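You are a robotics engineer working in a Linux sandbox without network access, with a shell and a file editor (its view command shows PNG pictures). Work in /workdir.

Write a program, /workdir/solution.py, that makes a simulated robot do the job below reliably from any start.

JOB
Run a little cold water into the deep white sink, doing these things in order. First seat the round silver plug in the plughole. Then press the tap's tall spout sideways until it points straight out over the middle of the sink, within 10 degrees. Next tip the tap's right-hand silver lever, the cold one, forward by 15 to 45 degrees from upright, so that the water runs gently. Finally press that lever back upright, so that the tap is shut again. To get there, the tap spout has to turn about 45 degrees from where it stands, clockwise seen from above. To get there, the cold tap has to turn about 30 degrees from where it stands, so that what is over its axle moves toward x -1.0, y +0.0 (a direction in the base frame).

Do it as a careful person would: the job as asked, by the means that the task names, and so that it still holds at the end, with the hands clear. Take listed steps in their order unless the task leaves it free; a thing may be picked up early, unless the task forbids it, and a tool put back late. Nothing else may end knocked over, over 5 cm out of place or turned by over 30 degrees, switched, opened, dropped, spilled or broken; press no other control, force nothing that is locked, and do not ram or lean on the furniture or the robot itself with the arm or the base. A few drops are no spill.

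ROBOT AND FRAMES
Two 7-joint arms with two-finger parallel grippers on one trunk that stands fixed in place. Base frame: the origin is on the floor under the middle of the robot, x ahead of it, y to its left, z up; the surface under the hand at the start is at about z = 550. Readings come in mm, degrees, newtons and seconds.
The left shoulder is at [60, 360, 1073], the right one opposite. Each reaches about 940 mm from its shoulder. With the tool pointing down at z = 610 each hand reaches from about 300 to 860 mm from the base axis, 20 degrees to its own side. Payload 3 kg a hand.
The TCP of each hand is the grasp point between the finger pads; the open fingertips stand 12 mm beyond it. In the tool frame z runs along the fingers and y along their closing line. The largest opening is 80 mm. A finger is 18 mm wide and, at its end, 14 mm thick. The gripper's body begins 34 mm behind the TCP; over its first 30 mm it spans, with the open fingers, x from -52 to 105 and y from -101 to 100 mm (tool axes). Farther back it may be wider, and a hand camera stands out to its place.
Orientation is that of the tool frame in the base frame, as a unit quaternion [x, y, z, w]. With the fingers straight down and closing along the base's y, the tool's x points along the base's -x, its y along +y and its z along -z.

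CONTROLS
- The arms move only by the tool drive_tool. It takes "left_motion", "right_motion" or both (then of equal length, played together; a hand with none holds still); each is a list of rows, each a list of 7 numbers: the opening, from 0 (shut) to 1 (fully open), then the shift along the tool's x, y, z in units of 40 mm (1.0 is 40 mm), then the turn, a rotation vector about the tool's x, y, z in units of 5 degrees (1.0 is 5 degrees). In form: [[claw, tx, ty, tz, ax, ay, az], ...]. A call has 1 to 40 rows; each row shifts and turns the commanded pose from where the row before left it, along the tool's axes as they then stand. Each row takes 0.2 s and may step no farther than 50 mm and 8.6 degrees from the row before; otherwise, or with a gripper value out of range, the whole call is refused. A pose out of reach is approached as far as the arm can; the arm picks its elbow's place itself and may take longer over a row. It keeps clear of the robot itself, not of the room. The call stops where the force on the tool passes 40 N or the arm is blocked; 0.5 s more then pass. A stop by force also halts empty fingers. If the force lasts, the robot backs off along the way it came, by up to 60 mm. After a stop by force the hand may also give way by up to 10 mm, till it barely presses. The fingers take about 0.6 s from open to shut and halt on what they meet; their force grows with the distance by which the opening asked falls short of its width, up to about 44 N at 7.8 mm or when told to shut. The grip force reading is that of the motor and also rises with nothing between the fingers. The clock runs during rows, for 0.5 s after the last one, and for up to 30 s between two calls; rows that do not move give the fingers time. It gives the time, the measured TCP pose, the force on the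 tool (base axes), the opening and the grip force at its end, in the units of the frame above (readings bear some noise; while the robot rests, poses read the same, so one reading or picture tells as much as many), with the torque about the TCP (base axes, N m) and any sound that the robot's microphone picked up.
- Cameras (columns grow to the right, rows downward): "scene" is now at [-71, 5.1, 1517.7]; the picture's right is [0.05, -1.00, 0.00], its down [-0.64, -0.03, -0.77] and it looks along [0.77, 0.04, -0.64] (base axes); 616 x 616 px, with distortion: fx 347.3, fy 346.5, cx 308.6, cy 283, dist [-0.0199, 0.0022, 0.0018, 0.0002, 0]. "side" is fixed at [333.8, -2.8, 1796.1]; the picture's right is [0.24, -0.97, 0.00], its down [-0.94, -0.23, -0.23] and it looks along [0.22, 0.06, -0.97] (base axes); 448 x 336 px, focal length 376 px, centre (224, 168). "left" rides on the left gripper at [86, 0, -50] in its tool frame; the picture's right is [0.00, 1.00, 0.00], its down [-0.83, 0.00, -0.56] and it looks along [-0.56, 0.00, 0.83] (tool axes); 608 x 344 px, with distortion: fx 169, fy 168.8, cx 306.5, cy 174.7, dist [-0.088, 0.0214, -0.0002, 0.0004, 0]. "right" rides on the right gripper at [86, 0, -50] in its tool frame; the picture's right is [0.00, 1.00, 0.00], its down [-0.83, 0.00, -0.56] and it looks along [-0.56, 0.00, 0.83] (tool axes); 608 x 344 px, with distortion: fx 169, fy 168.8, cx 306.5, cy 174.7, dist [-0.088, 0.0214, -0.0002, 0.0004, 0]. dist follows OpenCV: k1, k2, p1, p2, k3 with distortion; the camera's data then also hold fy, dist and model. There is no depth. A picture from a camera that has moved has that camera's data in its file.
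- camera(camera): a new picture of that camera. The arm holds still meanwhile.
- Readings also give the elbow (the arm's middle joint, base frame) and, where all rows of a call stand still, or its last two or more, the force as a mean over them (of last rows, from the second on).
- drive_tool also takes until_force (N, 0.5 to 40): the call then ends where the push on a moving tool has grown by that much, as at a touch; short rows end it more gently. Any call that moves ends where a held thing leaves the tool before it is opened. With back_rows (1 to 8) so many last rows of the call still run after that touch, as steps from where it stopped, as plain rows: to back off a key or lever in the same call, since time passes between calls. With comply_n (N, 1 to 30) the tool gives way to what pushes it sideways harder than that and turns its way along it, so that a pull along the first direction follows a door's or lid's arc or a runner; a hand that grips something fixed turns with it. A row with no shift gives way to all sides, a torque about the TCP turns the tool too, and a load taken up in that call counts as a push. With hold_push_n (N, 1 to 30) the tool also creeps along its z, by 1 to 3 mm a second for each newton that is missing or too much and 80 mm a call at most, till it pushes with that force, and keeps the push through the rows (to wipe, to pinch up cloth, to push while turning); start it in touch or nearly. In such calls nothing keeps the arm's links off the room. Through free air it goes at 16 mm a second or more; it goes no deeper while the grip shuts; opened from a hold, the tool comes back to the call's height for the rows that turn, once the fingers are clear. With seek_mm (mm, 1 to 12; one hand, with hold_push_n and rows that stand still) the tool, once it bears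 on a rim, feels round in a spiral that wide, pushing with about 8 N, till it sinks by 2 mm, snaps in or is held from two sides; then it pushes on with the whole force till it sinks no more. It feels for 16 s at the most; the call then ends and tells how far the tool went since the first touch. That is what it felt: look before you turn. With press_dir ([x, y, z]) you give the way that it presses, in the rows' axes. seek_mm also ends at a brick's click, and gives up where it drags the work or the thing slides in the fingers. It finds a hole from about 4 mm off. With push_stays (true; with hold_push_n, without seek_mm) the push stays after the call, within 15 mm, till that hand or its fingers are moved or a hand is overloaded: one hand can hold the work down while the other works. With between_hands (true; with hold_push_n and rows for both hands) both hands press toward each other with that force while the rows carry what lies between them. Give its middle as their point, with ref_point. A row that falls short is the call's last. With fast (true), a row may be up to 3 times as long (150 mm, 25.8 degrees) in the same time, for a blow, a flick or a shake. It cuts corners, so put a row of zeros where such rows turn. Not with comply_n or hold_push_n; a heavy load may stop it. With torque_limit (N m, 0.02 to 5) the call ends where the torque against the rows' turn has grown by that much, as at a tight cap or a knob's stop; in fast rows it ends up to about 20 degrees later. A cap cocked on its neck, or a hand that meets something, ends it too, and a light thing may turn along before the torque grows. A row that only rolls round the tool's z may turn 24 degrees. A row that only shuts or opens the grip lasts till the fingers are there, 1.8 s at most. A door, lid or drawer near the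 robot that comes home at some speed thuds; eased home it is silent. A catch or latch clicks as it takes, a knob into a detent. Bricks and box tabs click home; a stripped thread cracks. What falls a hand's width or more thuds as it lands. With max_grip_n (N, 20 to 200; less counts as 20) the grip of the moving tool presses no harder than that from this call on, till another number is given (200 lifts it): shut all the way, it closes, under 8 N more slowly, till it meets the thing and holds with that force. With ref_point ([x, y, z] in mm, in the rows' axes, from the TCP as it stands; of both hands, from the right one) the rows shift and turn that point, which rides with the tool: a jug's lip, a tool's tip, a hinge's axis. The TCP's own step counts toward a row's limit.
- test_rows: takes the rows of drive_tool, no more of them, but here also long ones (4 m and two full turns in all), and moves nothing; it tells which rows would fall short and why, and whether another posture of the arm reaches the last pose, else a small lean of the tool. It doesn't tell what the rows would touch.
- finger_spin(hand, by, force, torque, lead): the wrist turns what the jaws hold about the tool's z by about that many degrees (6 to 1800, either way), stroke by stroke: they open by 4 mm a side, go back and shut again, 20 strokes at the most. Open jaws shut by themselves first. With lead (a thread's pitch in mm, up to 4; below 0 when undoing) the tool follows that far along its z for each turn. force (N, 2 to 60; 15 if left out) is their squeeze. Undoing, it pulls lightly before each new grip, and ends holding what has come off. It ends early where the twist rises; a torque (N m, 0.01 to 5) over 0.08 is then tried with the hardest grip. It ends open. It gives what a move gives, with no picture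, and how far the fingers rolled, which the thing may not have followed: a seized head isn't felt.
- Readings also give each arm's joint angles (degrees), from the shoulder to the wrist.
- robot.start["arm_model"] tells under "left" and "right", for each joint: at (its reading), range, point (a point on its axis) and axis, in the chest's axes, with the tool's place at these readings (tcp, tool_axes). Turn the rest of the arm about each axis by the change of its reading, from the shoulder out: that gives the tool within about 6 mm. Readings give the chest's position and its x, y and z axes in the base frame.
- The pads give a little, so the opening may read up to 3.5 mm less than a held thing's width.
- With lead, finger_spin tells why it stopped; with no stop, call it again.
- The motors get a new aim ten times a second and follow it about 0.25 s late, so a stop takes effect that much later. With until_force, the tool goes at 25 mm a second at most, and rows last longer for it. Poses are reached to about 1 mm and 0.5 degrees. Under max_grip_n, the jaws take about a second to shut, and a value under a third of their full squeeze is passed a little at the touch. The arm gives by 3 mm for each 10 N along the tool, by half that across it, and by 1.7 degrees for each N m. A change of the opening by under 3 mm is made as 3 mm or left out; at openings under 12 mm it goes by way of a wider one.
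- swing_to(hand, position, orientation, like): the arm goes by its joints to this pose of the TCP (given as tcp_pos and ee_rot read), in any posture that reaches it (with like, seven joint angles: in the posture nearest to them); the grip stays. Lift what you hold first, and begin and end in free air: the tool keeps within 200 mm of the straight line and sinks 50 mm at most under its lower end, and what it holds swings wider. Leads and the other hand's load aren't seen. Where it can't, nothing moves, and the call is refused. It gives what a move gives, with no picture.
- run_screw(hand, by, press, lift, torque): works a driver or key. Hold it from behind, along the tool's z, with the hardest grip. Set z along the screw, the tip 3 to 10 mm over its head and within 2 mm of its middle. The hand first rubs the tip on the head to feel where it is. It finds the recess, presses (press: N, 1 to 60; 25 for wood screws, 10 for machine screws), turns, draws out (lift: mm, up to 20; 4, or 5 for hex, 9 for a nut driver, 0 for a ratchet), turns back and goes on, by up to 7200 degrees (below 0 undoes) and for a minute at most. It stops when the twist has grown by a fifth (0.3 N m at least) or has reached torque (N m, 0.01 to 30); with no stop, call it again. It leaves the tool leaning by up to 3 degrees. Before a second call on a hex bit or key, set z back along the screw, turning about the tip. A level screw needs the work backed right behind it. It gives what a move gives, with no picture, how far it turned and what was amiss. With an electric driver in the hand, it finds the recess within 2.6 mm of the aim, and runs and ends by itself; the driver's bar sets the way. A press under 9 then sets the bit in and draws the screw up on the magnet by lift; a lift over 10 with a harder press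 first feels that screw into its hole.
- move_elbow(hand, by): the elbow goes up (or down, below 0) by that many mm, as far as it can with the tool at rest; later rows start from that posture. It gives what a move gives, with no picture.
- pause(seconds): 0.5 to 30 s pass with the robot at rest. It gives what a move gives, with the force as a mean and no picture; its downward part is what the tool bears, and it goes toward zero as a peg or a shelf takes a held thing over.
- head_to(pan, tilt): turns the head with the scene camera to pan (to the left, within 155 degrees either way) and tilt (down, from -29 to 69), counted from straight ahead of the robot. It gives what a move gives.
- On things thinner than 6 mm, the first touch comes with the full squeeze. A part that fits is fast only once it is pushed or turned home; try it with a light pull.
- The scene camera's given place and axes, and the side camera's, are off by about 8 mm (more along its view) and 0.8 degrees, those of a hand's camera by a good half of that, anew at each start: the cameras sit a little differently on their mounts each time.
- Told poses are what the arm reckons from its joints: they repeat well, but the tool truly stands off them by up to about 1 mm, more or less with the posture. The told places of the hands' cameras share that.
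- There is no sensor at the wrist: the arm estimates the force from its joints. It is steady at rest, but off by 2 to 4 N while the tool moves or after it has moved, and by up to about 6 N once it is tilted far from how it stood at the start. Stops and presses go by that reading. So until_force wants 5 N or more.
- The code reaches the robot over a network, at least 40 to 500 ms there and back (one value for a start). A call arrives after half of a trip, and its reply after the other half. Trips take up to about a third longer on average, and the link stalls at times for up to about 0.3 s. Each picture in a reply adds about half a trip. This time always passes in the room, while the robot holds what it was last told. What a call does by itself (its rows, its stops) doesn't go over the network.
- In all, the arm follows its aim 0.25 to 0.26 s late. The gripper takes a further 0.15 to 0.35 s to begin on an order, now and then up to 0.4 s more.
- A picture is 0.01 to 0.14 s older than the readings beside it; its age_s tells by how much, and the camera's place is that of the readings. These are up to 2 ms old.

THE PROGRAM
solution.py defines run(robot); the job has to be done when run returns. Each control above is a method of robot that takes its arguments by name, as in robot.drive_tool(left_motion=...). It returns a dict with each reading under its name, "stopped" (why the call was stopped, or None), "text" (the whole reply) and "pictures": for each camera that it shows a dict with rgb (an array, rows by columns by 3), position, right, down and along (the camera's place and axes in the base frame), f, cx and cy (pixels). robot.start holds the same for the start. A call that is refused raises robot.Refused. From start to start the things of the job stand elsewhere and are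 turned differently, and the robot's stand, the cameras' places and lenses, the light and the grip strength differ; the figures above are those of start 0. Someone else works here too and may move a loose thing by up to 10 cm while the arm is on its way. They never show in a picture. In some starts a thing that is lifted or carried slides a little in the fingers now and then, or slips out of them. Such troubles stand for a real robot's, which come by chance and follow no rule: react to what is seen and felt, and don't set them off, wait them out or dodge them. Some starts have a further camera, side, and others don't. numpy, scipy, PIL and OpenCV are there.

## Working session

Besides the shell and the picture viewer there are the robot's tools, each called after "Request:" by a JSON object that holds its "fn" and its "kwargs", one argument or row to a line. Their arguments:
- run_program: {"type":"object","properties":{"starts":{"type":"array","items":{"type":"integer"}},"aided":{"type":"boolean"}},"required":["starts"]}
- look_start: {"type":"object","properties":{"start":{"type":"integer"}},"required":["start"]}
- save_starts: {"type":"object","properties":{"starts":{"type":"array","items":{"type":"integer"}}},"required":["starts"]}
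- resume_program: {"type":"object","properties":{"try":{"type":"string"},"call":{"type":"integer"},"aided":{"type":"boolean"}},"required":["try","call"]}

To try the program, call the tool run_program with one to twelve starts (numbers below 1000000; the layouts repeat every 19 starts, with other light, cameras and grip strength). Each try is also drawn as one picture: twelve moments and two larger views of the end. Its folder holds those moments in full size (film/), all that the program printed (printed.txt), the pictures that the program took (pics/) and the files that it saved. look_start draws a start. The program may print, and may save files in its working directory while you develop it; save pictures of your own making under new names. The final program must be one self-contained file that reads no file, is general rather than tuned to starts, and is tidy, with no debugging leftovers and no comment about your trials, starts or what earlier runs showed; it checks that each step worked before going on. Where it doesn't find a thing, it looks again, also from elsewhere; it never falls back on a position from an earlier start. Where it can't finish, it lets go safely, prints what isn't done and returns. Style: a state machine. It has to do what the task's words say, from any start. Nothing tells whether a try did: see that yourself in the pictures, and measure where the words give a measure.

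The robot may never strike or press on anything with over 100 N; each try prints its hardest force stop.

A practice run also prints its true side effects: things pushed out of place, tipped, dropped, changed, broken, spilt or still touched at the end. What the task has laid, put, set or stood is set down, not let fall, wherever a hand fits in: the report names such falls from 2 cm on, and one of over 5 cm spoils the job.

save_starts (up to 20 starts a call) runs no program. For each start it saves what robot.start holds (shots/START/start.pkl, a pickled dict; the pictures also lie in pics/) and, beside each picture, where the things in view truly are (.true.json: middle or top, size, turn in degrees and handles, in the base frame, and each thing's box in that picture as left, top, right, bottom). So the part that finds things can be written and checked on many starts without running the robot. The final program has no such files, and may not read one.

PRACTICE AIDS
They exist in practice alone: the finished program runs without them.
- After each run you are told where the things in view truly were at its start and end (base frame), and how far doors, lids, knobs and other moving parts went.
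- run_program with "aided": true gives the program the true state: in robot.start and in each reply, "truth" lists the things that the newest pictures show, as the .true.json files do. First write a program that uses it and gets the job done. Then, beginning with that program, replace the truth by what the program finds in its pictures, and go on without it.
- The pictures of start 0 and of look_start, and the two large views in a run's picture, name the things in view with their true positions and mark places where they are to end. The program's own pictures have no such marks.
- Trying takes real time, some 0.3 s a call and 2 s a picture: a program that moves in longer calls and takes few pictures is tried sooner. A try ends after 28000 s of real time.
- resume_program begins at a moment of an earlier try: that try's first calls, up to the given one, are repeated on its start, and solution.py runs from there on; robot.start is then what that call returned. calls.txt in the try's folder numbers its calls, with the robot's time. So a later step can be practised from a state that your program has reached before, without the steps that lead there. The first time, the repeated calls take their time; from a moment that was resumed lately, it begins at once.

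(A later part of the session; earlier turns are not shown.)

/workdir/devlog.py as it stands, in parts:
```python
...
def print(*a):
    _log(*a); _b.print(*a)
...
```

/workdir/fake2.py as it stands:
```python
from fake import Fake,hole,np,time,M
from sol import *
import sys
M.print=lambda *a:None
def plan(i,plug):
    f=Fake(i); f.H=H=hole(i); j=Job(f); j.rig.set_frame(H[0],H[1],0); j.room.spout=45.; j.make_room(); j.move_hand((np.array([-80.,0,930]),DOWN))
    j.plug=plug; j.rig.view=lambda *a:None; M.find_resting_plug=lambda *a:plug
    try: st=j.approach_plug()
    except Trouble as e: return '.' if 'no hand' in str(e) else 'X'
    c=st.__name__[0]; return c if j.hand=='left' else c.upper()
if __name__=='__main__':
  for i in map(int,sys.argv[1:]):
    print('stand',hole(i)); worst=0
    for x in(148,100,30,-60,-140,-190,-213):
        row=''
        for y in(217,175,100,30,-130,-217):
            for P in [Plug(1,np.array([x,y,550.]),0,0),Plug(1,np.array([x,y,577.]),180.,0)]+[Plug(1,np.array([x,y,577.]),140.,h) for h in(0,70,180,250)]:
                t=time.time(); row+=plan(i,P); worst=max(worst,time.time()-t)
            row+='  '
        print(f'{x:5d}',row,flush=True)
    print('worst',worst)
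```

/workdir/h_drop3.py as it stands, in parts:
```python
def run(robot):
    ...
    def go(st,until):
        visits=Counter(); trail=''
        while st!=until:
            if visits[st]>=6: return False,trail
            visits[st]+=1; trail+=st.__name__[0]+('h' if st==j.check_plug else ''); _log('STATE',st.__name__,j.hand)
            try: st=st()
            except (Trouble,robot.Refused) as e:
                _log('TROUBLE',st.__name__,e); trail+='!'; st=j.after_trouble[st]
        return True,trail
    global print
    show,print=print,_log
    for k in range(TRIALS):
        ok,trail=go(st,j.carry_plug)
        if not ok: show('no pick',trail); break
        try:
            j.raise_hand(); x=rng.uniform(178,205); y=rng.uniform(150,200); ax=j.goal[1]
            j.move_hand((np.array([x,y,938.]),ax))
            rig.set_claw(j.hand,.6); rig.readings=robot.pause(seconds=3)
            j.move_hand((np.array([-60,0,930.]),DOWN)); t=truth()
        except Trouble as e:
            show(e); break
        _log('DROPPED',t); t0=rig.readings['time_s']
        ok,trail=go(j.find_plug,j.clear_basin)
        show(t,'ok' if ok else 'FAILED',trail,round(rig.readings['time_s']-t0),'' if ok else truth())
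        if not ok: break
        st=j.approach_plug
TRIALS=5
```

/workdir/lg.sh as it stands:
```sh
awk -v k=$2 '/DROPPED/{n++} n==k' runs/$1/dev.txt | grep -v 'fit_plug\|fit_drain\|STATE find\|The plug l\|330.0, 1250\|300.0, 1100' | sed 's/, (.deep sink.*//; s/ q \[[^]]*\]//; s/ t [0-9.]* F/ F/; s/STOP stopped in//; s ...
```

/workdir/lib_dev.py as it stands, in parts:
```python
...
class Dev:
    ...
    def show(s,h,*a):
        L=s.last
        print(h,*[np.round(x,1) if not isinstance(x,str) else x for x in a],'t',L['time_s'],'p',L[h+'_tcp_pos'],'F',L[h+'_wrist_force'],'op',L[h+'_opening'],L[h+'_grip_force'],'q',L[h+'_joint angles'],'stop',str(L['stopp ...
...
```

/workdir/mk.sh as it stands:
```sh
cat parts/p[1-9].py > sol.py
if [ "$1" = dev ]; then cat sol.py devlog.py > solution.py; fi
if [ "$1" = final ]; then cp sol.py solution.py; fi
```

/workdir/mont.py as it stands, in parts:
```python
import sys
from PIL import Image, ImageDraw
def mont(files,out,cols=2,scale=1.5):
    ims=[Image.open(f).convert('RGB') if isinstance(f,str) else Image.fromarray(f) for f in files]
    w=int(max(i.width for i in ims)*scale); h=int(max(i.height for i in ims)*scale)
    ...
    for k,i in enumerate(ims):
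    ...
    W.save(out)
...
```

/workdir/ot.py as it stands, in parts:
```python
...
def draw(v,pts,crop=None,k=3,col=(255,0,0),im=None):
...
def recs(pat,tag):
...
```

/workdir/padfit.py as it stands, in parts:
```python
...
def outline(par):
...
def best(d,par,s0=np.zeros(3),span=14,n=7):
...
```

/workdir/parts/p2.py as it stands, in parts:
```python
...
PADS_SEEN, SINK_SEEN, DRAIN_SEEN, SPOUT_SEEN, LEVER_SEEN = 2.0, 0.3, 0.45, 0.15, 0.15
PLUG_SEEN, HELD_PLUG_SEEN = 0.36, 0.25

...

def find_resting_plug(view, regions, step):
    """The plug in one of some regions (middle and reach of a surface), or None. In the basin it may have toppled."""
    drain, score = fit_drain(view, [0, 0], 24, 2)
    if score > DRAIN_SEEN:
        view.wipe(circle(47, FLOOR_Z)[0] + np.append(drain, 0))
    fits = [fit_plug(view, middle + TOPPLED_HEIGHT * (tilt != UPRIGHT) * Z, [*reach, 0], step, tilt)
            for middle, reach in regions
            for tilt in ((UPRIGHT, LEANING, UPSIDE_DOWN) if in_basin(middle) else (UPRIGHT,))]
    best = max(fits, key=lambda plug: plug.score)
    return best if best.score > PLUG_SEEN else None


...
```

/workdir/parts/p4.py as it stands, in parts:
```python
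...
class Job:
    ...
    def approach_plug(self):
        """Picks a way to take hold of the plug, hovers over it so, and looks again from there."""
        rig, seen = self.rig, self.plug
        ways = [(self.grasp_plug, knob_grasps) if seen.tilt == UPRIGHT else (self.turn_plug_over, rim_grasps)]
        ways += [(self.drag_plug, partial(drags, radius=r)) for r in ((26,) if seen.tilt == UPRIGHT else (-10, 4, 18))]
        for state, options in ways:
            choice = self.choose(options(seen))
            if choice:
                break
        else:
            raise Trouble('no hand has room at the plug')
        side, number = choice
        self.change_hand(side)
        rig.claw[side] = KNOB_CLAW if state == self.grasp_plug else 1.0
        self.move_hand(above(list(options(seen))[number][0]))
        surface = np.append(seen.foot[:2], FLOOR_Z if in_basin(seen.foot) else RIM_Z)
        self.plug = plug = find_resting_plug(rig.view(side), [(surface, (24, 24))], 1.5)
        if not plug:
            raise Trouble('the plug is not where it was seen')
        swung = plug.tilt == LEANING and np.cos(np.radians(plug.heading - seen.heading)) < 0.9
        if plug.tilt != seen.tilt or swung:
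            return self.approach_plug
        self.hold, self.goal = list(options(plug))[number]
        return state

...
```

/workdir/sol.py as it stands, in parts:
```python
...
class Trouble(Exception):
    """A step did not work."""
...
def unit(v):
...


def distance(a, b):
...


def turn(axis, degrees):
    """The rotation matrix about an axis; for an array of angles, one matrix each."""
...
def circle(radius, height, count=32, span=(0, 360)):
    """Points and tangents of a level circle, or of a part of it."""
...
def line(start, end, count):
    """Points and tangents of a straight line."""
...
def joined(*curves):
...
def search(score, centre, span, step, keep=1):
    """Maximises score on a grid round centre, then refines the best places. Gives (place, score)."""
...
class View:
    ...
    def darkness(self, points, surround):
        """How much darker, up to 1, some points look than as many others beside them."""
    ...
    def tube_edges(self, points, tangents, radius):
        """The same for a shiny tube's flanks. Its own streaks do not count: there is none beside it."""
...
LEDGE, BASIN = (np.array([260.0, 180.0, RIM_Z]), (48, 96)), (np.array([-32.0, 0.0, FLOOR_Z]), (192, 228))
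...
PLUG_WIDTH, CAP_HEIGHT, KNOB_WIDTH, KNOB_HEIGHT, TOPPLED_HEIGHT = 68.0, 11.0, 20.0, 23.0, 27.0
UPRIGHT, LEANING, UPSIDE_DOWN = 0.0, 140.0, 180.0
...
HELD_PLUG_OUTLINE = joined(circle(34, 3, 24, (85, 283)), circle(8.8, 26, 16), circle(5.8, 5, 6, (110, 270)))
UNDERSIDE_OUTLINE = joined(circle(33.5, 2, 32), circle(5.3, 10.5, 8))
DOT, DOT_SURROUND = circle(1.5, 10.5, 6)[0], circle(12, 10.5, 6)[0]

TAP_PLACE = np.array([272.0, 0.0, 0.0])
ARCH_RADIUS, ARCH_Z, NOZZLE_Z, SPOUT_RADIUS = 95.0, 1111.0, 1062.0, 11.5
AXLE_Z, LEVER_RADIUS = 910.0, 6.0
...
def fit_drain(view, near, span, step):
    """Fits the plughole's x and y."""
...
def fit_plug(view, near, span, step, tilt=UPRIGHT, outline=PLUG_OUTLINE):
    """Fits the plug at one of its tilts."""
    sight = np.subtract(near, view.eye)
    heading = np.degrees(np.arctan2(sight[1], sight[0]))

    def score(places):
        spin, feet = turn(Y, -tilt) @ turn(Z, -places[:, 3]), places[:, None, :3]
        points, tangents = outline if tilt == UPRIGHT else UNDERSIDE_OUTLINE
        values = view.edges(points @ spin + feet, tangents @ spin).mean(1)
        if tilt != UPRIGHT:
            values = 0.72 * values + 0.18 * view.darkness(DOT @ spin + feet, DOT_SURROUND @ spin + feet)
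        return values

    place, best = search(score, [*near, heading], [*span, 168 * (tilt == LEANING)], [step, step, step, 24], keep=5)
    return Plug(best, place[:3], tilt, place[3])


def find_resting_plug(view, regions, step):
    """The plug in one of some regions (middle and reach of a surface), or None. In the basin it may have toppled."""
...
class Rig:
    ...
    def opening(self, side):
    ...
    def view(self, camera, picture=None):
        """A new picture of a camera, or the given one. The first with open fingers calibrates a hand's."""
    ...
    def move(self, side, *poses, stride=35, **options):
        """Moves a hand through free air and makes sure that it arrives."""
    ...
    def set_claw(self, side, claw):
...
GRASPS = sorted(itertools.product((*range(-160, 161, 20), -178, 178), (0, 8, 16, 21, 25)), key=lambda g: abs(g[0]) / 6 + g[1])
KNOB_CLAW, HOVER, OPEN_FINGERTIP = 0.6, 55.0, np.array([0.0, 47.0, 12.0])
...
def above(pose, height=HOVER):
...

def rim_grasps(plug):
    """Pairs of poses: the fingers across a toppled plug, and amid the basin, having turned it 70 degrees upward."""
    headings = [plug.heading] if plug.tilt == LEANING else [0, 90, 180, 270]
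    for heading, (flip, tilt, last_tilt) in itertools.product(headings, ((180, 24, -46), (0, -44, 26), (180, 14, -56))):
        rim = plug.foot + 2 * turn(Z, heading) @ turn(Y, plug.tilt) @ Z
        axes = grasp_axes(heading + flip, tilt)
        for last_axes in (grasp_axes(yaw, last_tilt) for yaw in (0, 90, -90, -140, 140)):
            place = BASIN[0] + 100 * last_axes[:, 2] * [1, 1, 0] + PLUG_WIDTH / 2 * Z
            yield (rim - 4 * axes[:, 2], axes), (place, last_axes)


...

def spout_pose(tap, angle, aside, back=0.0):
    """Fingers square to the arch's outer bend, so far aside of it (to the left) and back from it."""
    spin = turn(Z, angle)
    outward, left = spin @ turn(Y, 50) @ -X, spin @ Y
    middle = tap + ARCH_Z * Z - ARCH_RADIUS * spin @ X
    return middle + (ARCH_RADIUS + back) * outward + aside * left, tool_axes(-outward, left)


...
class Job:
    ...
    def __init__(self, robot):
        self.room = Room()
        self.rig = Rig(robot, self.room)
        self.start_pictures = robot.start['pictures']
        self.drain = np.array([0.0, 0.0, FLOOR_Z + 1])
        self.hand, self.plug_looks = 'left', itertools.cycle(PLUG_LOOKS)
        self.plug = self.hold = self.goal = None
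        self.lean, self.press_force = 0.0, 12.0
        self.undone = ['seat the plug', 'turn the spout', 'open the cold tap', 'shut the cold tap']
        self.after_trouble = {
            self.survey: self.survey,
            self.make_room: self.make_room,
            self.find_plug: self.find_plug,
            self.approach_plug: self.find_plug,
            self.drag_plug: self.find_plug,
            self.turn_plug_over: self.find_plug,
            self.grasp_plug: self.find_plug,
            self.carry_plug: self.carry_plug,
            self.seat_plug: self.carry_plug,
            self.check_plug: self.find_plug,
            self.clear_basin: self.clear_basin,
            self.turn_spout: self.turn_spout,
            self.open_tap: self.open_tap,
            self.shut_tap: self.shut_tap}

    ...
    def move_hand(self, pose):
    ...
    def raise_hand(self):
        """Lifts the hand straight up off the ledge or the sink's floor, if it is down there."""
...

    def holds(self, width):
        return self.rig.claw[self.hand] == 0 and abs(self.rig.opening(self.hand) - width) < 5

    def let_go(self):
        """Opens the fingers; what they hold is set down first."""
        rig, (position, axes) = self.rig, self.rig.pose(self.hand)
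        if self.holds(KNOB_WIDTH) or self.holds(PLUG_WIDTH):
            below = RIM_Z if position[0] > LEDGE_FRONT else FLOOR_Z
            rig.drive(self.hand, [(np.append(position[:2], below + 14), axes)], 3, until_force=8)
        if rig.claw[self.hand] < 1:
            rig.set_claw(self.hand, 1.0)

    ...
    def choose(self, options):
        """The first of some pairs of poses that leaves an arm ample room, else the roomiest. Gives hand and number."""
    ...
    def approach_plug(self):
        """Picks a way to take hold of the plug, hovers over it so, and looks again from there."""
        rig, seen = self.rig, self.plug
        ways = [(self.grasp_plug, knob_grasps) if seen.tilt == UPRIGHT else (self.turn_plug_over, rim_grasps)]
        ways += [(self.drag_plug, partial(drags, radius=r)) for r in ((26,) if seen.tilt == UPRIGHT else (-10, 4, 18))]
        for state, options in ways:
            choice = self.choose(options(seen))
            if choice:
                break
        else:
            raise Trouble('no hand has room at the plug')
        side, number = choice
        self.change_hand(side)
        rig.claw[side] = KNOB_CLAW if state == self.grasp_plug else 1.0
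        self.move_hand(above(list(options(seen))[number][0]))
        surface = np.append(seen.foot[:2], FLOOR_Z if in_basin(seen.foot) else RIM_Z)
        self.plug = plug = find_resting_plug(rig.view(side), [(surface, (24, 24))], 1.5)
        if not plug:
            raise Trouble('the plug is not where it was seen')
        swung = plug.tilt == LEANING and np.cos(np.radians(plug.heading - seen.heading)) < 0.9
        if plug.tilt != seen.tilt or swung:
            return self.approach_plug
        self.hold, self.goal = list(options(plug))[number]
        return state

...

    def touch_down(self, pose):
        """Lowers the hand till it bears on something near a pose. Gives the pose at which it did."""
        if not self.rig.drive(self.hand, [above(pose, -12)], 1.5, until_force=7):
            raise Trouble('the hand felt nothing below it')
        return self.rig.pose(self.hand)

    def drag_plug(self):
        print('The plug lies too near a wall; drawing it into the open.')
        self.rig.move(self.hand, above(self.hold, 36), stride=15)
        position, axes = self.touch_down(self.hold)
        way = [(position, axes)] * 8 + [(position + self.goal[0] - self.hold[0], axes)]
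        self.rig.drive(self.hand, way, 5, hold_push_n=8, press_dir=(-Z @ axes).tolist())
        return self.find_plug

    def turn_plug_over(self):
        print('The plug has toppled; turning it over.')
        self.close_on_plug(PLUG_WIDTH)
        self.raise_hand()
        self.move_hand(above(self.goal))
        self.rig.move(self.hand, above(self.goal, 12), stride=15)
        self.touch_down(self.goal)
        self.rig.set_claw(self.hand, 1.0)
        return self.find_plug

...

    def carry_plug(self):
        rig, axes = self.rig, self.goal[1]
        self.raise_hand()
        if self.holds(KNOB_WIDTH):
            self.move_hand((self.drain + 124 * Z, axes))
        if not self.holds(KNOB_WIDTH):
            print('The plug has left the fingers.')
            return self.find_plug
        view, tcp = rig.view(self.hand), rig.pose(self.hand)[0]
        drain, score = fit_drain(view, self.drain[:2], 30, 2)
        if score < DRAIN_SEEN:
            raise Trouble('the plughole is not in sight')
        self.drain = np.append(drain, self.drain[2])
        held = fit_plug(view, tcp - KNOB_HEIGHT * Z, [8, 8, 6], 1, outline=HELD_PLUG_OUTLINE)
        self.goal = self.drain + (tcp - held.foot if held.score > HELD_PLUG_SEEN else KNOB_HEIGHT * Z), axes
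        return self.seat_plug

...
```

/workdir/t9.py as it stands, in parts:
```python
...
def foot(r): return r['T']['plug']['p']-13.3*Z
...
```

```bash
cd /workdir && python - <<'E'
p=open('parts/p2.py').read()
old=p[p.index("UNDERSIDE_OUTLINE = "):p.index("\nTAP_PLACE")]
new='''UNDERSIDE_OUTLINE = joined(circle(33.2, 1, 32), circle(26.5, 7, 12), circle(4.8, 8, 8))
DOT, DOT_SURROUND = circle(1.5, 8, 6)[0], circle(12, 8, 6)[0]
STEM, STEM_RADII = line(13 * Z, 25 * Z, 7), np.array([[4.8]] * 4 + [[10.0]] * 3)
'''
p=p.replace(old,new)
old=p[p.index("        points, tangents = outline if tilt == UPRIGHT"):p.index("    place, best = search(score, [*near, heading]")]
new='''        if tilt == UPRIGHT:
            return view.edges(outline[0] @ spin + feet, outline[1] @ spin).mean(1)
        edges = view.edges(UNDERSIDE_OUTLINE[0] @ spin + feet, UNDERSIDE_OUTLINE[1] @ spin)
        dot = view.darkness(DOT @ spin + feet, DOT_SURROUND @ spin + feet)
        stem = view.tube_edges(STEM[0] @ spin + feet, STEM[1] @ spin, STEM_RADII)
        edge_on = (spin[:, 2] * unit(places[:, :3] - view.eye)).sum(1) < 0.35
        return np.where(edge_on, 0.72 * edges[:, :32].mean(1) + 0.45 * stem.mean(1), 0.75 * edges.mean(1) + 0.2 * dot)

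'''
p=p.replace(old,new)
open('parts/p2.py','w').write(p)

p=open('parts/p4.py').read()
old=p[p.index('def rim_grasps(plug):'):p.index('def spout_pose(')]
new='''def across(plug, yaw, tilt):
    """The fingers on either side of a toppled plug."""
    axes = grasp_axes(yaw, tilt)
    return plug.foot + 2 * turn(Z, plug.heading) @ turn(Y, plug.tilt) @ Z - 4 * axes[:, 2], axes


def turn_overs(plug):
    """Pairs of poses: across a toppled plug, and amid the basin, having turned it 70 degrees upward."""
    headings = [plug.heading] if plug.tilt == LEANING else [0, 90, 180, 270]
    for heading, (flip, tilt, last_tilt) in itertools.product(headings, ((180, 24, -46), (0, -44, 26), (180, 14, -56))):
        for axes in (grasp_axes(yaw, last_tilt) for yaw in (0, 90, -90, -140, 140)):
            place = BASIN[0] + 100 * axes[:, 2] * [1, 1, 0] + PLUG_WIDTH / 2 * Z
            yield across(plug, heading + flip, tilt), (place, axes)


def fetches(plug, skew):
    """Pairs of poses: across a toppled plug, at most so many degrees askew, and in the open, its knob to the front."""
    for yaw, tilt in GRASPS:
        if plug.tilt == UPSIDE_DOWN or abs((yaw - plug.heading + 90) % 180 - 90) <= skew:
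            hold = across(plug, yaw, tilt)
            for last_yaw in (yaw + 180 - plug.heading, yaw - plug.heading, yaw):
                yield hold, (np.array([0, np.copysign(85, plug.foot[1]), hold[0][2]]), grasp_axes(last_yaw, tilt))


def drags(plug):
    """Pairs of poses: one open fingertip on the plug's brim, and having drawn it into the open."""
    inward = ([-40, np.copysign(30, plug.foot[1]), 0] - plug.foot) * [1, 1, 0]
    for (yaw, tilt), finger, mask in itertools.product(GRASPS, (1, -1), (X + Y, X, Y)):
        axes = grasp_axes(yaw, tilt)
        tip = plug.foot + 26 * unit(inward * mask) + ((8 if plug.tilt == UPRIGHT else -8) + tilt / 7) * Z
        position = tip - axes @ (OPEN_FINGERTIP * [1, finger, 1])
        yield (position, axes), (position + inward * min(1, 150 / np.linalg.norm(inward)), axes)


'''
p=p.replace(old,new)
old=p[p.index("        ways = [(self.grasp_plug"):p.index("            choice = self.choose(")]
new='''        if seen.tilt == UPRIGHT:
            ways = [(self.grasp_plug, knob_grasps)]
        else:
            ways = [(self.shift_plug, way) for way in (turn_overs, partial(fetches, skew=30), partial(fetches, skew=90))]
        for state, options in [*ways, (self.drag_plug, drags)]:
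'''
p=p.replace(old,new)
old=p[p.index("        swung = plug.tilt == LEANING"):p.index("    def touch_down(")]
new='''        swung = plug.tilt == LEANING and np.cos(np.radians(plug.heading - seen.heading)) < 0.94
        if plug.tilt != seen.tilt or (swung and not self.replanned):
            self.replanned = True
            return self.approach_plug
        self.replanned = False
        self.hold, self.goal = list(options(seen))[number]
        self.hold = self.hold[0] + plug.foot - seen.foot, self.hold[1]
        return state

    def close_on_plug(self):
        self.rig.move(self.hand, above(self.hold, 30), self.hold, stride=5, until_force=12)
        self.rig.set_claw(self.hand, 0)

'''
p=p.replace(old,new)
old=p[p.index("    def turn_plug_over(self):"):p.index("    def carry_plug(")]
new='''    def shift_plug(self):
        print('The plug has toppled; setting it down afresh.')
        self.close_on_plug()
        self.raise_hand()
        if not self.holds_something():
            raise Trouble('the fingers missed the plug')
        self.move_hand(above(self.goal))
        self.rig.move(self.hand, above(self.goal, 16), stride=15)
        self.touch_down(self.goal)
        self.rig.set_claw(self.hand, 1.0)
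        return self.find_plug

    def grasp_plug(self):
        self.close_on_plug()
        if not self.holds_knob():
            raise Trouble('the fingers missed the knob')
        return self.carry_plug

'''
p=p.replace(old,new)
p=p.replace('''    def holds(self, width):
        return self.rig.claw[self.hand] == 0 and abs(self.rig.opening(self.hand) - width) < 5
''','''    def holds_something(self):
        return self.rig.claw[self.hand] == 0 and self.rig.opening(self.hand) > 3

    def holds_knob(self):
        return self.holds_something() and abs(self.rig.opening(self.hand) - KNOB_WIDTH) < 5
''')
p=p.replace("self.holds(KNOB_WIDTH) or self.holds(PLUG_WIDTH)","self.holds_something()").replace("self.holds(KNOB_WIDTH)","self.holds_knob()")
p=p.replace("self.turn_plug_over: self.find_plug","self.shift_plug: self.find_plug")
p=p.replace("        self.plug = self.hold = self.goal = None\n","        self.plug = self.hold = self.goal = None\n        self.replanned = False\n")
p=p.replace("[(position, axes)] * 8 + [","[(position, axes)] * 3 + [")
open('parts/p4.py','w').write(p)
E
sh mk.sh dev; sed -i 's/c=st.__name__\[0\]/c=st.__name__[0]\n    if c=="s" and np.linalg.norm((j.hold[1]-j.goal[1])[2])<.05: c="f"\n    pass/' fake2.py
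cat > tv2.py <<'E'
from ot import *
from sol import *
import sol as M
bad=0
for pat,tag in (('01[23456]_*','find_plug'),):
  for n,r in enumerate(recs(pat,tag)):
    if n%2!=int(sys.argv[1]): continue
    v=r['v']; t=r['T'].get('plug'); t0=time.time()
    f=find_resting_plug(v,(LEDGE,BASIN),3)
    if f is None: s='none'
    else:
        ok=t is not None and distance(f.foot[:2],t['p'][:2])<25
        s=f"{f.score:.2f} {'ok' if ok else 'WRONG'} {f.tilt:.0f}"+('' if t and abs(t['tilt']-f.tilt)<10 else ' class')
    if f is None or 'WRONG' in s or 'class' in s: print(r['f'][5:-14],v.eye.round(),(t['p'].round(),t['tilt']) if t else None,s,round(time.time()-t0,1),flush=True)
  print(n)
E
(python tv2.py 0 > my/a0.txt & python tv2.py 1 > my/a1.txt; wait); cat my/a0.txt my/a1.txt
```

```text
013_start33/v07 [  56.  167. 1069.] (array([-89., 186., 563.]), 0) none 2.8
015_start40/v09 [-163.   -4.  978.] (array([-20., 216., 567.]), 139) 0.52 ok 0 class 2.7
015_start41/v12 [-173.   -0.  980.] (array([-116.,  187.,  563.]), 0) none 2.7
015_start41/v25 [-132.   58.  850.] (array([-226.,  195.,  567.]), 139) none 2.5
015_start41/v28 [-133.  -62.  851.] (array([-226.,  195.,  567.]), 139) 0.36 WRONG 140 2.7
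015_start42/v10 [-158.  172. 1019.] (array([127.,  -2., 563.]), 0) none 2.6
015_start42/v20 [  53.  174. 1078.] (array([  1.,  85., 563.]), 180) 0.56 ok 0 class 2.8
015_start42/v30 [  33.   63. 1060.] (array([-202.,  208.,  563.]), 0) none 2.7
015_start42/v32 [  53.  172. 1080.] (array([-202.,  208.,  563.]), 0) none 2.7
015_start42/v39 [  33.   62. 1059.] (array([-168.,  174.,  563.]), 0) none 2.7
016_start42/v27 [-167.    1.  990.] (array([139., 122., 563.]), 0) none 2.5
016_start42/v38 [-167.    1.  988.] (array([104., 168., 563.]), 0) none 2.6
016_start45/v38 [-127.   57.  853.] (array([-90., 166., 563.]), 180) 0.58 ok 140 class 2.5
106
012_start23/v07 [  53.  169. 1070.] (array([-131.,  128.,  563.]), 0) none 2.7
015_start41/v13 [-165.  168. 1010.] (array([-116.,  187.,  563.]), 0) none 2.6
015_start41/v16 [  26.   58. 1050.] (array([-116.,  187.,  563.]), 0) none 2.7
015_start41/v22 [  48.  169. 1071.] (array([-226.,  195.,  567.]), 139) none 2.8
015_start41/v27 [  25.   58. 1048.] (array([-226.,  195.,  567.]), 139) none 2.9
015_start41/v30 [  46.  168. 1070.] (array([-226.,  195.,  567.]), 139) none 2.9
015_start42/v09 [-166.    4.  990.] (array([127.,  -2., 563.]), 0) none 2.6
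015_start42/v29 [-127.   63.  859.] (array([-202.,  208.,  563.]), 0) 0.37 WRONG 140 class 2.8
015_start42/v31 [-127.  -57.  859.] (array([-202.,  208.,  563.]), 0) 0.39 WRONG 140 class 2.7
015_start43/v07 [  60.  175. 1065.] (array([-107.,  216.,  563.]), 0) none 2.5
016_start42/v11 [-155.  171. 1019.] (array([ 13.,  63., 563.]), 180) 0.43 ok 140 class 2.7
016_start42/v26 [  53.  174. 1079.] (array([139., 122., 563.]), 0) none 2.6
016_start42/v28 [-157.  174. 1018.] (array([139., 122., 563.]), 0) none 2.5
016_start42/v34 [  32.   62. 1058.] (array([115., 177., 563.]), 0) none 2.8
016_start42/v37 [  52.  172. 1079.] (array([104., 168., 563.]), 0) none 2.7
016_start45/v24 [  32.   56. 1053.] (array([-156.,    8.,  563.]), 0) none 2.6
016_start45/v27 [  52.  166. 1072.] (array([-156.,    8.,  563.]), 0) none 2.6
016_start45/v44 [  51.  165. 1072.] (array([-10.,  -3., 563.]), 0) 0.45 WRONG 140 class 2.8
106
```

```bash
cd /workdir && cat > tv3.py <<'E'
from ot import *
from sol import *
ims=[]
for pat,ks in(('016_start45',('v44',)),('016_start42',('v26','v27')),('015_start41',('v13',)),('015_start42',('v29','v31'))):
  for r in recs(pat,'find_plug'):
    if not any(k in r['f'] for k in ks): continue
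    v=r['v']; t=r['T']['plug']; p=t['p']
    up=fit_plug(v,np.append(p[:2],550),[10,10,0],1.5); d=fit_drain(v,[0,0],24,2)
    f=find_resting_plug(v,(LEDGE,BASIN),3); print(r['f'],f,p,'\n    up',up,d)
    pts=UNDERSIDE_OUTLINE[0]@(turn(Y,-f.tilt)@turn(Z,-f.heading))+f.foot if f else np.array([p+[45,0,0]])
    ims.append(draw(v,pts,k=2)[:480,300:916])
cv2.imwrite('my/fp2.png',np.vstack([np.hstack(ims[i:i+3]) for i in range(0,6,3)])[...,::-1])
E
python tv3.py
```

```text
runs/016_start45/v44_find_plug.pkl Plug(score=0.4477089047431946, foot=array([ 18.25  ,  12.9375, 577.    ]), tilt=140.0, heading=np.float64(-11.751550499803997)) [ -9.85226224  -2.64857697 563.        ] 
    up Plug(score=0.33197730779647827, foot=array([ -9.94601224,  -8.92982697, 550.        ]), tilt=0.0, heading=np.float64(-110.0225719992759)) (array([-2.  ,  0.75]), 0.425407350063324)
runs/016_start42/v26_find_plug.pkl None [138.60123954 122.07922437 563.        ] 
    up Plug(score=0.24498672783374786, foot=array([130.72623954, 120.11047437, 550.        ]), tilt=0.0, heading=np.float64(-31.218430449537905)) (array([1.625, 3.   ]), 0.9357358813285828)
runs/016_start42/v27_find_plug.pkl None [138.60123954 122.07922437 563.        ] 
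    up Plug(score=0.3116486072540283, foot=array([134.28873954, 122.92297437, 550.        ]), tilt=0.0, heading=np.float64(21.580325072957145)) (array([0.5, 2.5]), 0.8427530527114868)
runs/015_start41/v13_find_plug.pkl None [-116.40919422  187.4339808   563.        ] 
    up Plug(score=0.37351492047309875, foot=array([-114.15919422,  184.3402308 ,  550.        ]), tilt=0.0, heading=np.float64(21.815434185035627)) (array([0.875, 1.625]), 0.8350069522857666)
runs/015_start42/v29_find_plug.pkl Plug(score=0.3723942041397095, foot=array([164.125, -90.75 , 577.   ]), tilt=140.0, heading=np.float64(-180.32717724954892)) [-201.68164622  207.96611311  563.        ] 
    up Plug(score=0.3345998525619507, foot=array([-201.68164622,  208.24736311,  550.        ]), tilt=0.0, heading=np.float64(117.07494283247753)) (array([1.125, 1.625]), 0.9270391464233398)
runs/015_start42/v31_find_plug.pkl Plug(score=0.3932742476463318, foot=array([158.875,   4.125, 577.   ]), tilt=140.0, heading=np.float64(179.6021195803694)) [-201.68164622  207.96611311  563.        ] 
    up Plug(score=0.20385579764842987, foot=array([-202.71289622,  210.40361311,  550.        ]), tilt=0.0, heading=np.float64(105.75302389256777)) (array([1.375, 2.25 ]), 0.9365187883377075)
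```

View /workdir/my/fp2.png

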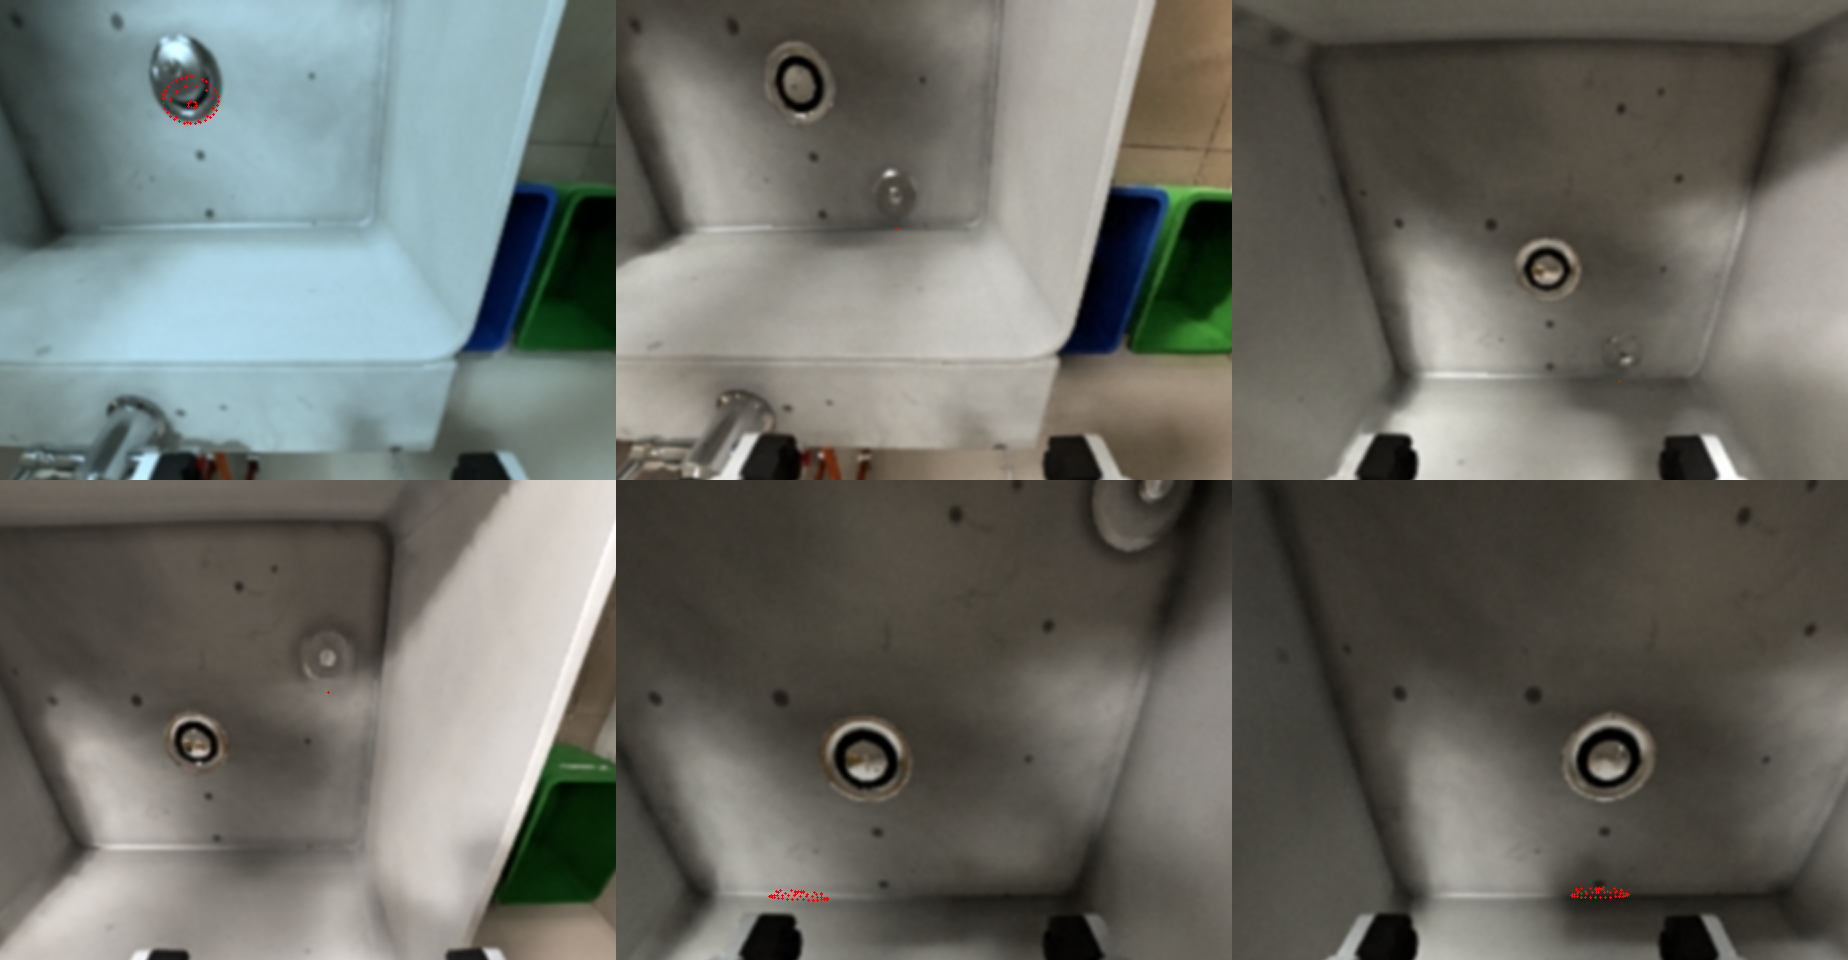

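```bash
cd /workdir && sh mk.sh dev; cat h_drop3.py >> solution.py; sed -i 's/for y in(217,175,100,30,-130,-217)/for y in(217,175,85)/; s/for x in(148,100,30,-60,-140,-190,-213)/for x in(148,100,0,-100,-190,-213)/; s/for h in(0,70,180,250)/for h in(0,45,90,135,180,270)/' fake2.py; (timeout 550 python fake2.py 0 > my/m0.txt & timeout 550 python fake2.py 1 > my/m1.txt; wait); cat my/m0.txt my/m1.txt
```

```text
stand [465.   0. 550.]
  148 DDDDDDDD  dddddddd  gsfFffsf  
  100 DDDDDDDD  GFFFFFFF  gsffFssF  
    0 GSFFFFFS  GsFFFFFs  gsSsffss  
 -100 GFFFFFDF  GsFFFFFs  gssffFSs  
 -190 ........  dddddddd  gssfffff  
 -213 ........  .DDDDDDD  dddddddd  
worst 3.387517213821411
stand [ 565. -100.  550.]
  148 DDDDDDDD  dddddddd  gsfffFsf  
  100 dddddddd  gFFfFfFF  gsffFSsF  
    0 GSFFFFFS  GsFFFFFs  gsSsfSsS  
 -100 GFFFFFFF  GSFFFFFS  gsssFFfS  
 -190 ........  DDDDDDDD  DssffDDf  
 -213 ........  dddddddd  DDDDDDDD  
worst 12.377228260040283
```

Request:
{"fn": "run_program", "kwargs": {
  "starts": [40,43,44,46],
  "aided": true
}}

```text
start 40: the program ran to its end; ended at 13 s after 7 calls; force stops 0; side effects: none; picture: runs/017_start40/film.png
truly, at the start (base frame, mm): plug middle [734.0, 120.0, 873.0], turned -90.0 degrees; deep sink plug hole top [465.0, -100.0, 550.0], turned -90.0 degrees; tap spout middle [682.0, -155.0, 1130.0], turned to 45.0 degrees (shut 0.0, open 60.0); cold tap middle [737.0, -164.0, 931.0], turned to -0.0 degrees (shut 0.0, open 85.0)
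truly, at the end (base frame, mm): plug middle [734.0, 119.0, 873.0], turned -90.0 degrees; deep sink plug hole top [465.0, -100.0, 550.0], turned -90.0 degrees; tap spout middle [682.0, -155.0, 1130.0], turned to 45.0 degrees (shut 0.0, open 60.0); cold tap middle [737.0, -164.0, 931.0], turned to -0.0 degrees (shut 0.0, open 85.0); hot tap middle [737.0, -36.0, 931.0], turned to 0.0 degrees (shut 0.0, open 85.0); mangle pressure screw middle [770.0, -630.0, 1201.0], turned to 0.0 degrees (shut 0.0, open 270.0); mangle roller yoke middle [770.0, -630.0, 1092.0], slid to 0.0 (shut 0.0, open 4.0)
truly, parts that move: tap spout turns from 0 (shut) to 60 (open) degrees: 45 at the start, 45 to 45 on the way, 45 at the end; cold tap turns from 0 (shut) to 85 (open) degrees: -0 at the start, -0 to -0 on the way, -0 at the end; mangle pressure screw turns from 0 (shut) to 270 (open) degrees: 0 at the start, 0 to 0 on the way, 0 at the end; mangle roller yoke slides from 0 (shut) to 4 (open) mm: 0 at the start, 0 to 0 on the way, 0 at the end; hot tap turns from 0 (shut) to 85 (open) degrees: 0 at the start, 0 to 0 on the way, 0 at the end
the left hand was stopped on its way

start 43: the program ran to its end; ended at 523 s after 186 calls; force stops 0; side effects: deep sink drain plug tipped; deep sink drain plug was dropped, not set down; picture: runs/017_start43/film.png
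truly, at the start (base frame, mm): plug middle [784.0, 220.0, 873.0], turned -90.0 degrees; deep sink plug hole top [515.0, 0.0, 550.0], turned -90.0 degrees; tap spout middle [732.0, -55.0, 1130.0], turned to 45.0 degrees (shut 0.0, open 60.0); cold tap middle [787.0, -64.0, 931.0], turned to -0.0 degrees (shut 0.0, open 85.0); mangle pressure screw middle [820.0, -530.0, 1201.0], turned to 0.0 degrees (shut 0.0, open 270.0); carousel peg middle [830.0, -448.0, 1545.0], turned to -0.0 degrees (shut 0.0, open 17.0); mangle roller yoke middle [820.0, -530.0, 1092.0], slid to 0.0 (shut 0.0, open 4.0); carousel peg middle [815.0, -510.0, 1545.0], turned to -0.0 degrees (shut 0.0, open 17.0); mangle top roller middle [820.0, -530.0, 1052.0], turned to 0.0 degrees (shut 0.0, open 360.0)
truly, at the end (base frame, mm): plug middle [298.0, 203.0, 567.0], turned 71.0 degrees; deep sink plug hole top [515.0, 0.0, 550.0], turned -90.0 degrees; tap spout middle [732.0, -55.0, 1130.0], turned to 45.0 degrees (shut 0.0, open 60.0); cold tap middle [787.0, -64.0, 931.0], turned to -0.0 degrees (shut 0.0, open 85.0); mangle roller yoke middle [820.0, -530.0, 1092.0], slid to 0.0 (shut 0.0, open 4.0)
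truly, parts that move: tap spout turns from 0 (shut) to 60 (open) degrees: 45 at the start, 45 to 45 on the way, 45 at the end; cold tap turns from 0 (shut) to 85 (open) degrees: -0 at the start, -0 to -0 on the way, -0 at the end; mangle pressure screw turns from 0 (shut) to 270 (open) degrees: 0 at the start, 0 to 0 on the way, 0 at the end; carousel peg turns from 0 (shut) to 17 (open) degrees: -0 at the start, -0 to -0 on the way, -0 at the end; mangle roller yoke slides from 0 (shut) to 4 (open) mm: 0 at the start, 0 to 0 on the way, 0 at the end; carousel peg turns from 0 (shut) to 17 (open) degrees: -0 at the start, -0 to -0 on the way, -0 at the end; mangle top roller turns from 0 (shut) to 360 (open) degrees: 0 at the start, 0 to 0 on the way, 0 at the end; hot tap turns from 0 (shut) to 85 (open) degrees: 0 at the start, 0 to 0 on the way, 0 at the end
([54.0, 215.0, 563.0], 0, 0) ok fagcsch 42 
([47.0, 198.0, 563.0], 0, 0) ok fagcsch 44 
([79.0, 34.0, 567.0], 139, -9) ok fasfa!faasfagcsch 122 
([-214.0, 207.0, 567.0], 138, 171) FAILED fad!fad!fad!fad!fa!fad! 207 ([-216.0, 202.0, 567.0], 138, 149)

start 44: the program ran to its end; ended at 100 s after 43 calls; force stops 0; side effects: deep sink drain plug tipped; deep sink drain plug was dropped, not set down; picture: runs/017_start44/film.png
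truly, at the start (base frame, mm): plug middle [734.0, 220.0, 873.0], turned -90.0 degrees; deep sink plug hole top [465.0, 0.0, 550.0], turned -90.0 degrees; tap spout middle [682.0, -55.0, 1130.0], turned to 45.0 degrees (shut 0.0, open 60.0); cold tap middle [737.0, -64.0, 931.0], turned to -0.0 degrees (shut 0.0, open 85.0); heated airer switch middle [577.0, 330.0, 1416.0], turned to -10.0 degrees (shut -10.0, open 10.0); mangle pressure screw middle [770.0, -530.0, 1201.0], turned to 0.0 degrees (shut 0.0, open 270.0)
truly, at the end (base frame, mm): plug middle [626.0, 215.0, 567.0], turned 57.0 degrees; deep sink plug hole top [465.0, 0.0, 550.0], turned -90.0 degrees; tap spout middle [682.0, -55.0, 1130.0], turned to 45.0 degrees (shut 0.0, open 60.0); cold tap middle [737.0, -64.0, 931.0], turned to -0.0 degrees (shut 0.0, open 85.0); hot tap middle [737.0, 64.0, 931.0], turned to 0.0 degrees (shut 0.0, open 85.0); mangle pressure screw middle [770.0, -530.0, 1201.0], turned to 0.0 degrees (shut 0.0, open 270.0); mangle roller yoke middle [770.0, -530.0, 1092.0], slid to 0.0 (shut 0.0, open 4.0); mangle top roller middle [770.0, -530.0, 1052.0], turned to 0.0 degrees (shut 0.0, open 360.0)
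truly, parts that move: tap spout turns from 0 (shut) to 60 (open) degrees: 45 at the start, 45 to 45 on the way, 45 at the end; cold tap turns from 0 (shut) to 85 (open) degrees: -0 at the start, -0 to -0 on the way, -0 at the end; heated airer switch turns from -10 (shut) to 10 (open) degrees: -10 at the start, -10 to -10 on the way, -10 at the end; mangle pressure screw turns from 0 (shut) to 270 (open) degrees: 0 at the start, 0 to 0 on the way, 0 at the end; mangle roller yoke slides from 0 (shut) to 4 (open) mm: 0 at the start, 0 to 0 on the way, 0 at the end; mangle top roller turns from 0 (shut) to 360 (open) degrees: 0 at the start, 0 to 0 on the way, 0 at the end; hot tap turns from 0 (shut) to 85 (open) degrees: 0 at the start, 0 to 0 on the way, 0 at the end
([163.0, 214.0, 567.0], 140, -60) FAILED fa!fa!fa!fa!fa!fa! 59 ([163.0, 214.0, 567.0], 140, -60)

start 46: the program ran to its end; ended at 15 s after 7 calls; force stops 0; side effects: none; picture: runs/017_start46/film.png
truly, at the start (base frame, mm): plug middle [834.0, 220.0, 873.0], turned -90.0 degrees; deep sink plug hole top [565.0, 0.0, 550.0], turned -90.0 degrees; tap spout middle [782.0, -55.0, 1130.0], turned to 45.0 degrees (shut 0.0, open 60.0); cold tap middle [837.0, -64.0, 931.0], turned to -0.0 degrees (shut 0.0, open 85.0); mangle pressure screw middle [870.0, -530.0, 1201.0], turned to 0.0 degrees (shut 0.0, open 270.0)
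truly, at the end (base frame, mm): plug middle [834.0, 219.0, 873.0], turned -89.0 degrees; deep sink plug hole top [565.0, 0.0, 550.0], turned -90.0 degrees; tap spout middle [782.0, -55.0, 1130.0], turned to 45.0 degrees (shut 0.0, open 60.0); cold tap middle [837.0, -64.0, 931.0], turned to -0.0 degrees (shut 0.0, open 85.0); hot tap middle [837.0, 64.0, 931.0], turned to 0.0 degrees (shut 0.0, open 85.0); mangle pressure screw middle [870.0, -530.0, 1201.0], turned to 0.0 degrees (shut 0.0, open 270.0); mangle roller yoke middle [870.0, -530.0, 1092.0], slid to 0.0 (shut 0.0, open 4.0); mangle top roller middle [870.0, -530.0, 1052.0], turned to 0.0 degrees (shut 0.0, open 360.0)
truly, parts that move: tap spout turns from 0 (shut) to 60 (open) degrees: 45 at the start, 45 to 45 on the way, 45 at the end; cold tap turns from 0 (shut) to 85 (open) degrees: -0 at the start, -0 to -0 on the way, -0 at the end; mangle pressure screw turns from 0 (shut) to 270 (open) degrees: 0 at the start, 0 to 0 on the way, 0 at the end; mangle roller yoke slides from 0 (shut) to 4 (open) mm: 0 at the start, 0 to 0 on the way, 0 at the end; mangle top roller turns from 0 (shut) to 360 (open) degrees: 0 at the start, 0 to 0 on the way, 0 at the end; hot tap turns from 0 (shut) to 85 (open) degrees: 0 at the start, 0 to 0 on the way, 0 at the end
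the left hand was stopped on its way
```

```bash
cd /workdir && for f in runs/01[567]_*/dev.txt; do grep -B2 DROPPED $f | grep -v '^--\|\-60.0, 0.0, 930' | sed 's/.* at \(\[[^]]*\]\).*/\1/' | paste - - ; done | sort | cut -c1-80; sh lg.sh 017_start43 3 | grep -v 'l to\|r to' | head -30
```

```text
DROPPED ([-61.0, 195.0, 567.0], 140, 90)	
[179.0, 177.7, 938.9]	DROPPED ([-94.0, 174.0, 567.0], 140, -18)
[179.1, 162.5, 937.3]	DROPPED ([4.0, 165.0, 563.0], 0, 0)
[179.6, 181.8, 937.4]	DROPPED ([-214.0, 207.0, 567.0], 138, 171)
[179.9, 163.9, 938.2]	DROPPED ([-36.0, 205.0, 567.0], 139, 89)
[181.2, 181.3, 937.1]	DROPPED ([160.0, 214.0, 567.0], 140, 22)
[181.5, 152.7, 937.8]	DROPPED ([133.0, 143.0, 563.0], 180, 0)
[181.9, 152.1, 938.1]	DROPPED ([127.0, -2.0, 563.0], 0, 0)
[182.0, 193.9, 937.5]	DROPPED ([-20.0, 216.0, 567.0], 139, 45)
[182.6, 164.3, 938.0]	DROPPED ([139.0, 122.0, 563.0], 0, 0)
[183.3, 181.0, 938.3]	DROPPED ([-116.0, 187.0, 563.0], 0, 0)
[184.3, 164.6, 937.2]	DROPPED ([-202.0, 208.0, 563.0], 0, 0)
[184.6, 182.4, 937.6]	DROPPED ([-100.0, 218.0, 563.0], 0, 0)
[185.1, 184.2, 937.8]	DROPPED ([-15.0, 153.0, 563.0], 0, 0)
[185.4, 183.5, 938.0]	DROPPED ([121.0, 140.0, 567.0], 139, 149)
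[185.6, 153.5, 936.8]	DROPPED ([34.0, 155.0, 563.0], 0, 0)
[185.9, 194.9, 937.4]	DROPPED ([-107.0, 216.0, 563.0], 0, 0)
[186.1, 194.7, 937.7]	DROPPED ([54.0, 215.0, 563.0], 0, 0)
[187.0, 176.9, 938.4]	DROPPED ([163.0, 214.0, 567.0], 140, -60)
[187.4, 177.6, 937.4]	DROPPED ([13.0, 183.0, 563.0], 0, 0)
[188.8, 162.4, 938.1]	DROPPED ([146.0, 71.0, 563.0], 0, 0)
[190.2, 164.9, 937.7]	DROPPED ([-33.0, 156.0, 563.0], 0, 0)
[191.1, 177.5, 938.8]	DROPPED ([47.0, 162.0, 563.0], 0, 0)
[191.3, 177.1, 938.8]	DROPPED ([47.0, 198.0, 563.0], 0, 0)
[191.5, 199.0, 937.5]	DROPPED ([14.0, 207.0, 567.0], 139, -90)
[191.9, 188.3, 938.8]	DROPPED ([-226.0, 195.0, 567.0], 139, -129)
[192.9, 198.3, 937.5]	DROPPED ([115.0, 177.0, 563.0], 0, 0)
[197.3, 169.8, 937.9]	DROPPED ([-156.0, 8.0, 563.0], 0, 0)
[203.0, 173.9, 938.2]	DROPPED ([4.0, 211.0, 563.0], 0, 0)
[203.7, 174.2, 939.3]	DROPPED ([79.0, 34.0, 567.0], 139, -9)
DROPPED ([79.0, 34.0, 567.0], 139, -9)
    TRUTH 17 [('plug', [78.9, 33.7, 567.0], 139)
    find_resting_plug (0.49, [67.4, 32.2, 577.0], 140.0, -2)
STATE approach_plug left
    TRUTH 18 [('plug', [78.9, 33.7, 567.0], 139)
    find_resting_plug (0.68, [69.3, 34.0, 577.0], 140.0, -4)
STATE shift_plug left
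The plug has toppled; setting it down afresh.
    TRUTH 19 [('plug', [-8.2, 85.5, 567.0], 139)
    find_resting_plug (0.48, [-1.4, 82.1, 577.0], 140.0, -195)
STATE approach_plug left
    TRUTH 20 [('plug', [-8.2, 85.5, 567.0], 139)
    find_resting_plug None
TROUBLE approach_plug the plug is not where it was seen
    TRUTH 21 [('plug', [-8.2, 85.5, 567.0], 139)
    find_resting_plug (0.46, [-10.2, 83.6, 577.0], 140.0, 10)
STATE approach_plug left
    TRUTH 22 [('plug', [-8.2, 85.5, 567.0], 139)
    find_resting_plug (0.56, [2.3, 83.7, 577.0], 140.0, -193)
STATE approach_plug left
    TRUTH 23 [('plug', [-8.2, 85.5, 567.0], 139)
    find_resting_plug (0.47, [-0.4, 84.0, 577.0], 140.0, -193)
STATE shift_plug left
The plug has toppled; setting it down afresh.
    TRUTH 24 [('plug', [-36.9, -83.6, 563.0], 0)
    find_resting_plug (0.55, [-37.1, -83.6, 550.0], 0.0, 32)
STATE approach_plug left
    TRUTH 25 [('plug', [-36.9, -83.6, 563.0], 0)
    find_resting_plug (0.62, [-36.8, -82.9, 550.0], 0.0, -4)
STATE grasp_plug leftgrep: warning: stray \ before -
grep: warning: stray \ before -
grep: warning: stray \ before -
grep: warning: stray \ before -
grep: warning: stray \ before -
grep: warning: stray \ before -
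grep: warning: stray \ before -
grep: warning: stray \ before -
grep: warning: stray \ before -
grep: warning: stray \ before -
grep: warning: stray \ before -
grep: warning: stray \ before -
```

```bash
cd /workdir && python - <<'E'
p=open('parts/p2.py').read()
p=p.replace("def find_resting_plug(view, regions, step):","def find_resting_plug(view, regions, step, least=PLUG_SEEN):")
p=p.replace("return best if best.score > PLUG_SEEN else None","return best if best.score > least else None")
p=p.replace("PLUG_SEEN, HELD_PLUG_SEEN = 0.36, 0.25","PLUG_SEEN, TOPPLED_PLUG_SEEN_AGAIN, HELD_PLUG_SEEN = 0.36, 0.28, 0.25")
open('parts/p2.py','w').write(p)
p=open('parts/p4.py').read()
p=p.replace("        self.plug = plug = find_resting_plug(rig.view(side), [(surface, (24, 24))], 1.5)\n",
"        least = PLUG_SEEN if seen.tilt == UPRIGHT else TOPPLED_PLUG_SEEN_AGAIN\n        self.plug = plug = find_resting_plug(rig.view(side), [(surface, (24, 24))], 1.5, least)\n")
open('parts/p4.py','w').write(p)
p=open('h_drop3.py').read()
p=p.replace("rng.uniform(178,205); y=rng.uniform(150,200)","rng.uniform(177,183); y=rng.uniform(120,185)").replace("show(e); break","show(e); st=j.find_plug; continue").replace("TRIALS=5","TRIALS=6").replace("visits[st]>=6","visits[st]>=8")
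open('h_drop3.py','w').write(p)
E
sed -i 's/^awk -v/2>\/dev\/null awk -v/' lg.sh; sh mk.sh dev; cat h_drop3.py >> solution.py; python -c "import solution"
```

```text
(no output)
```

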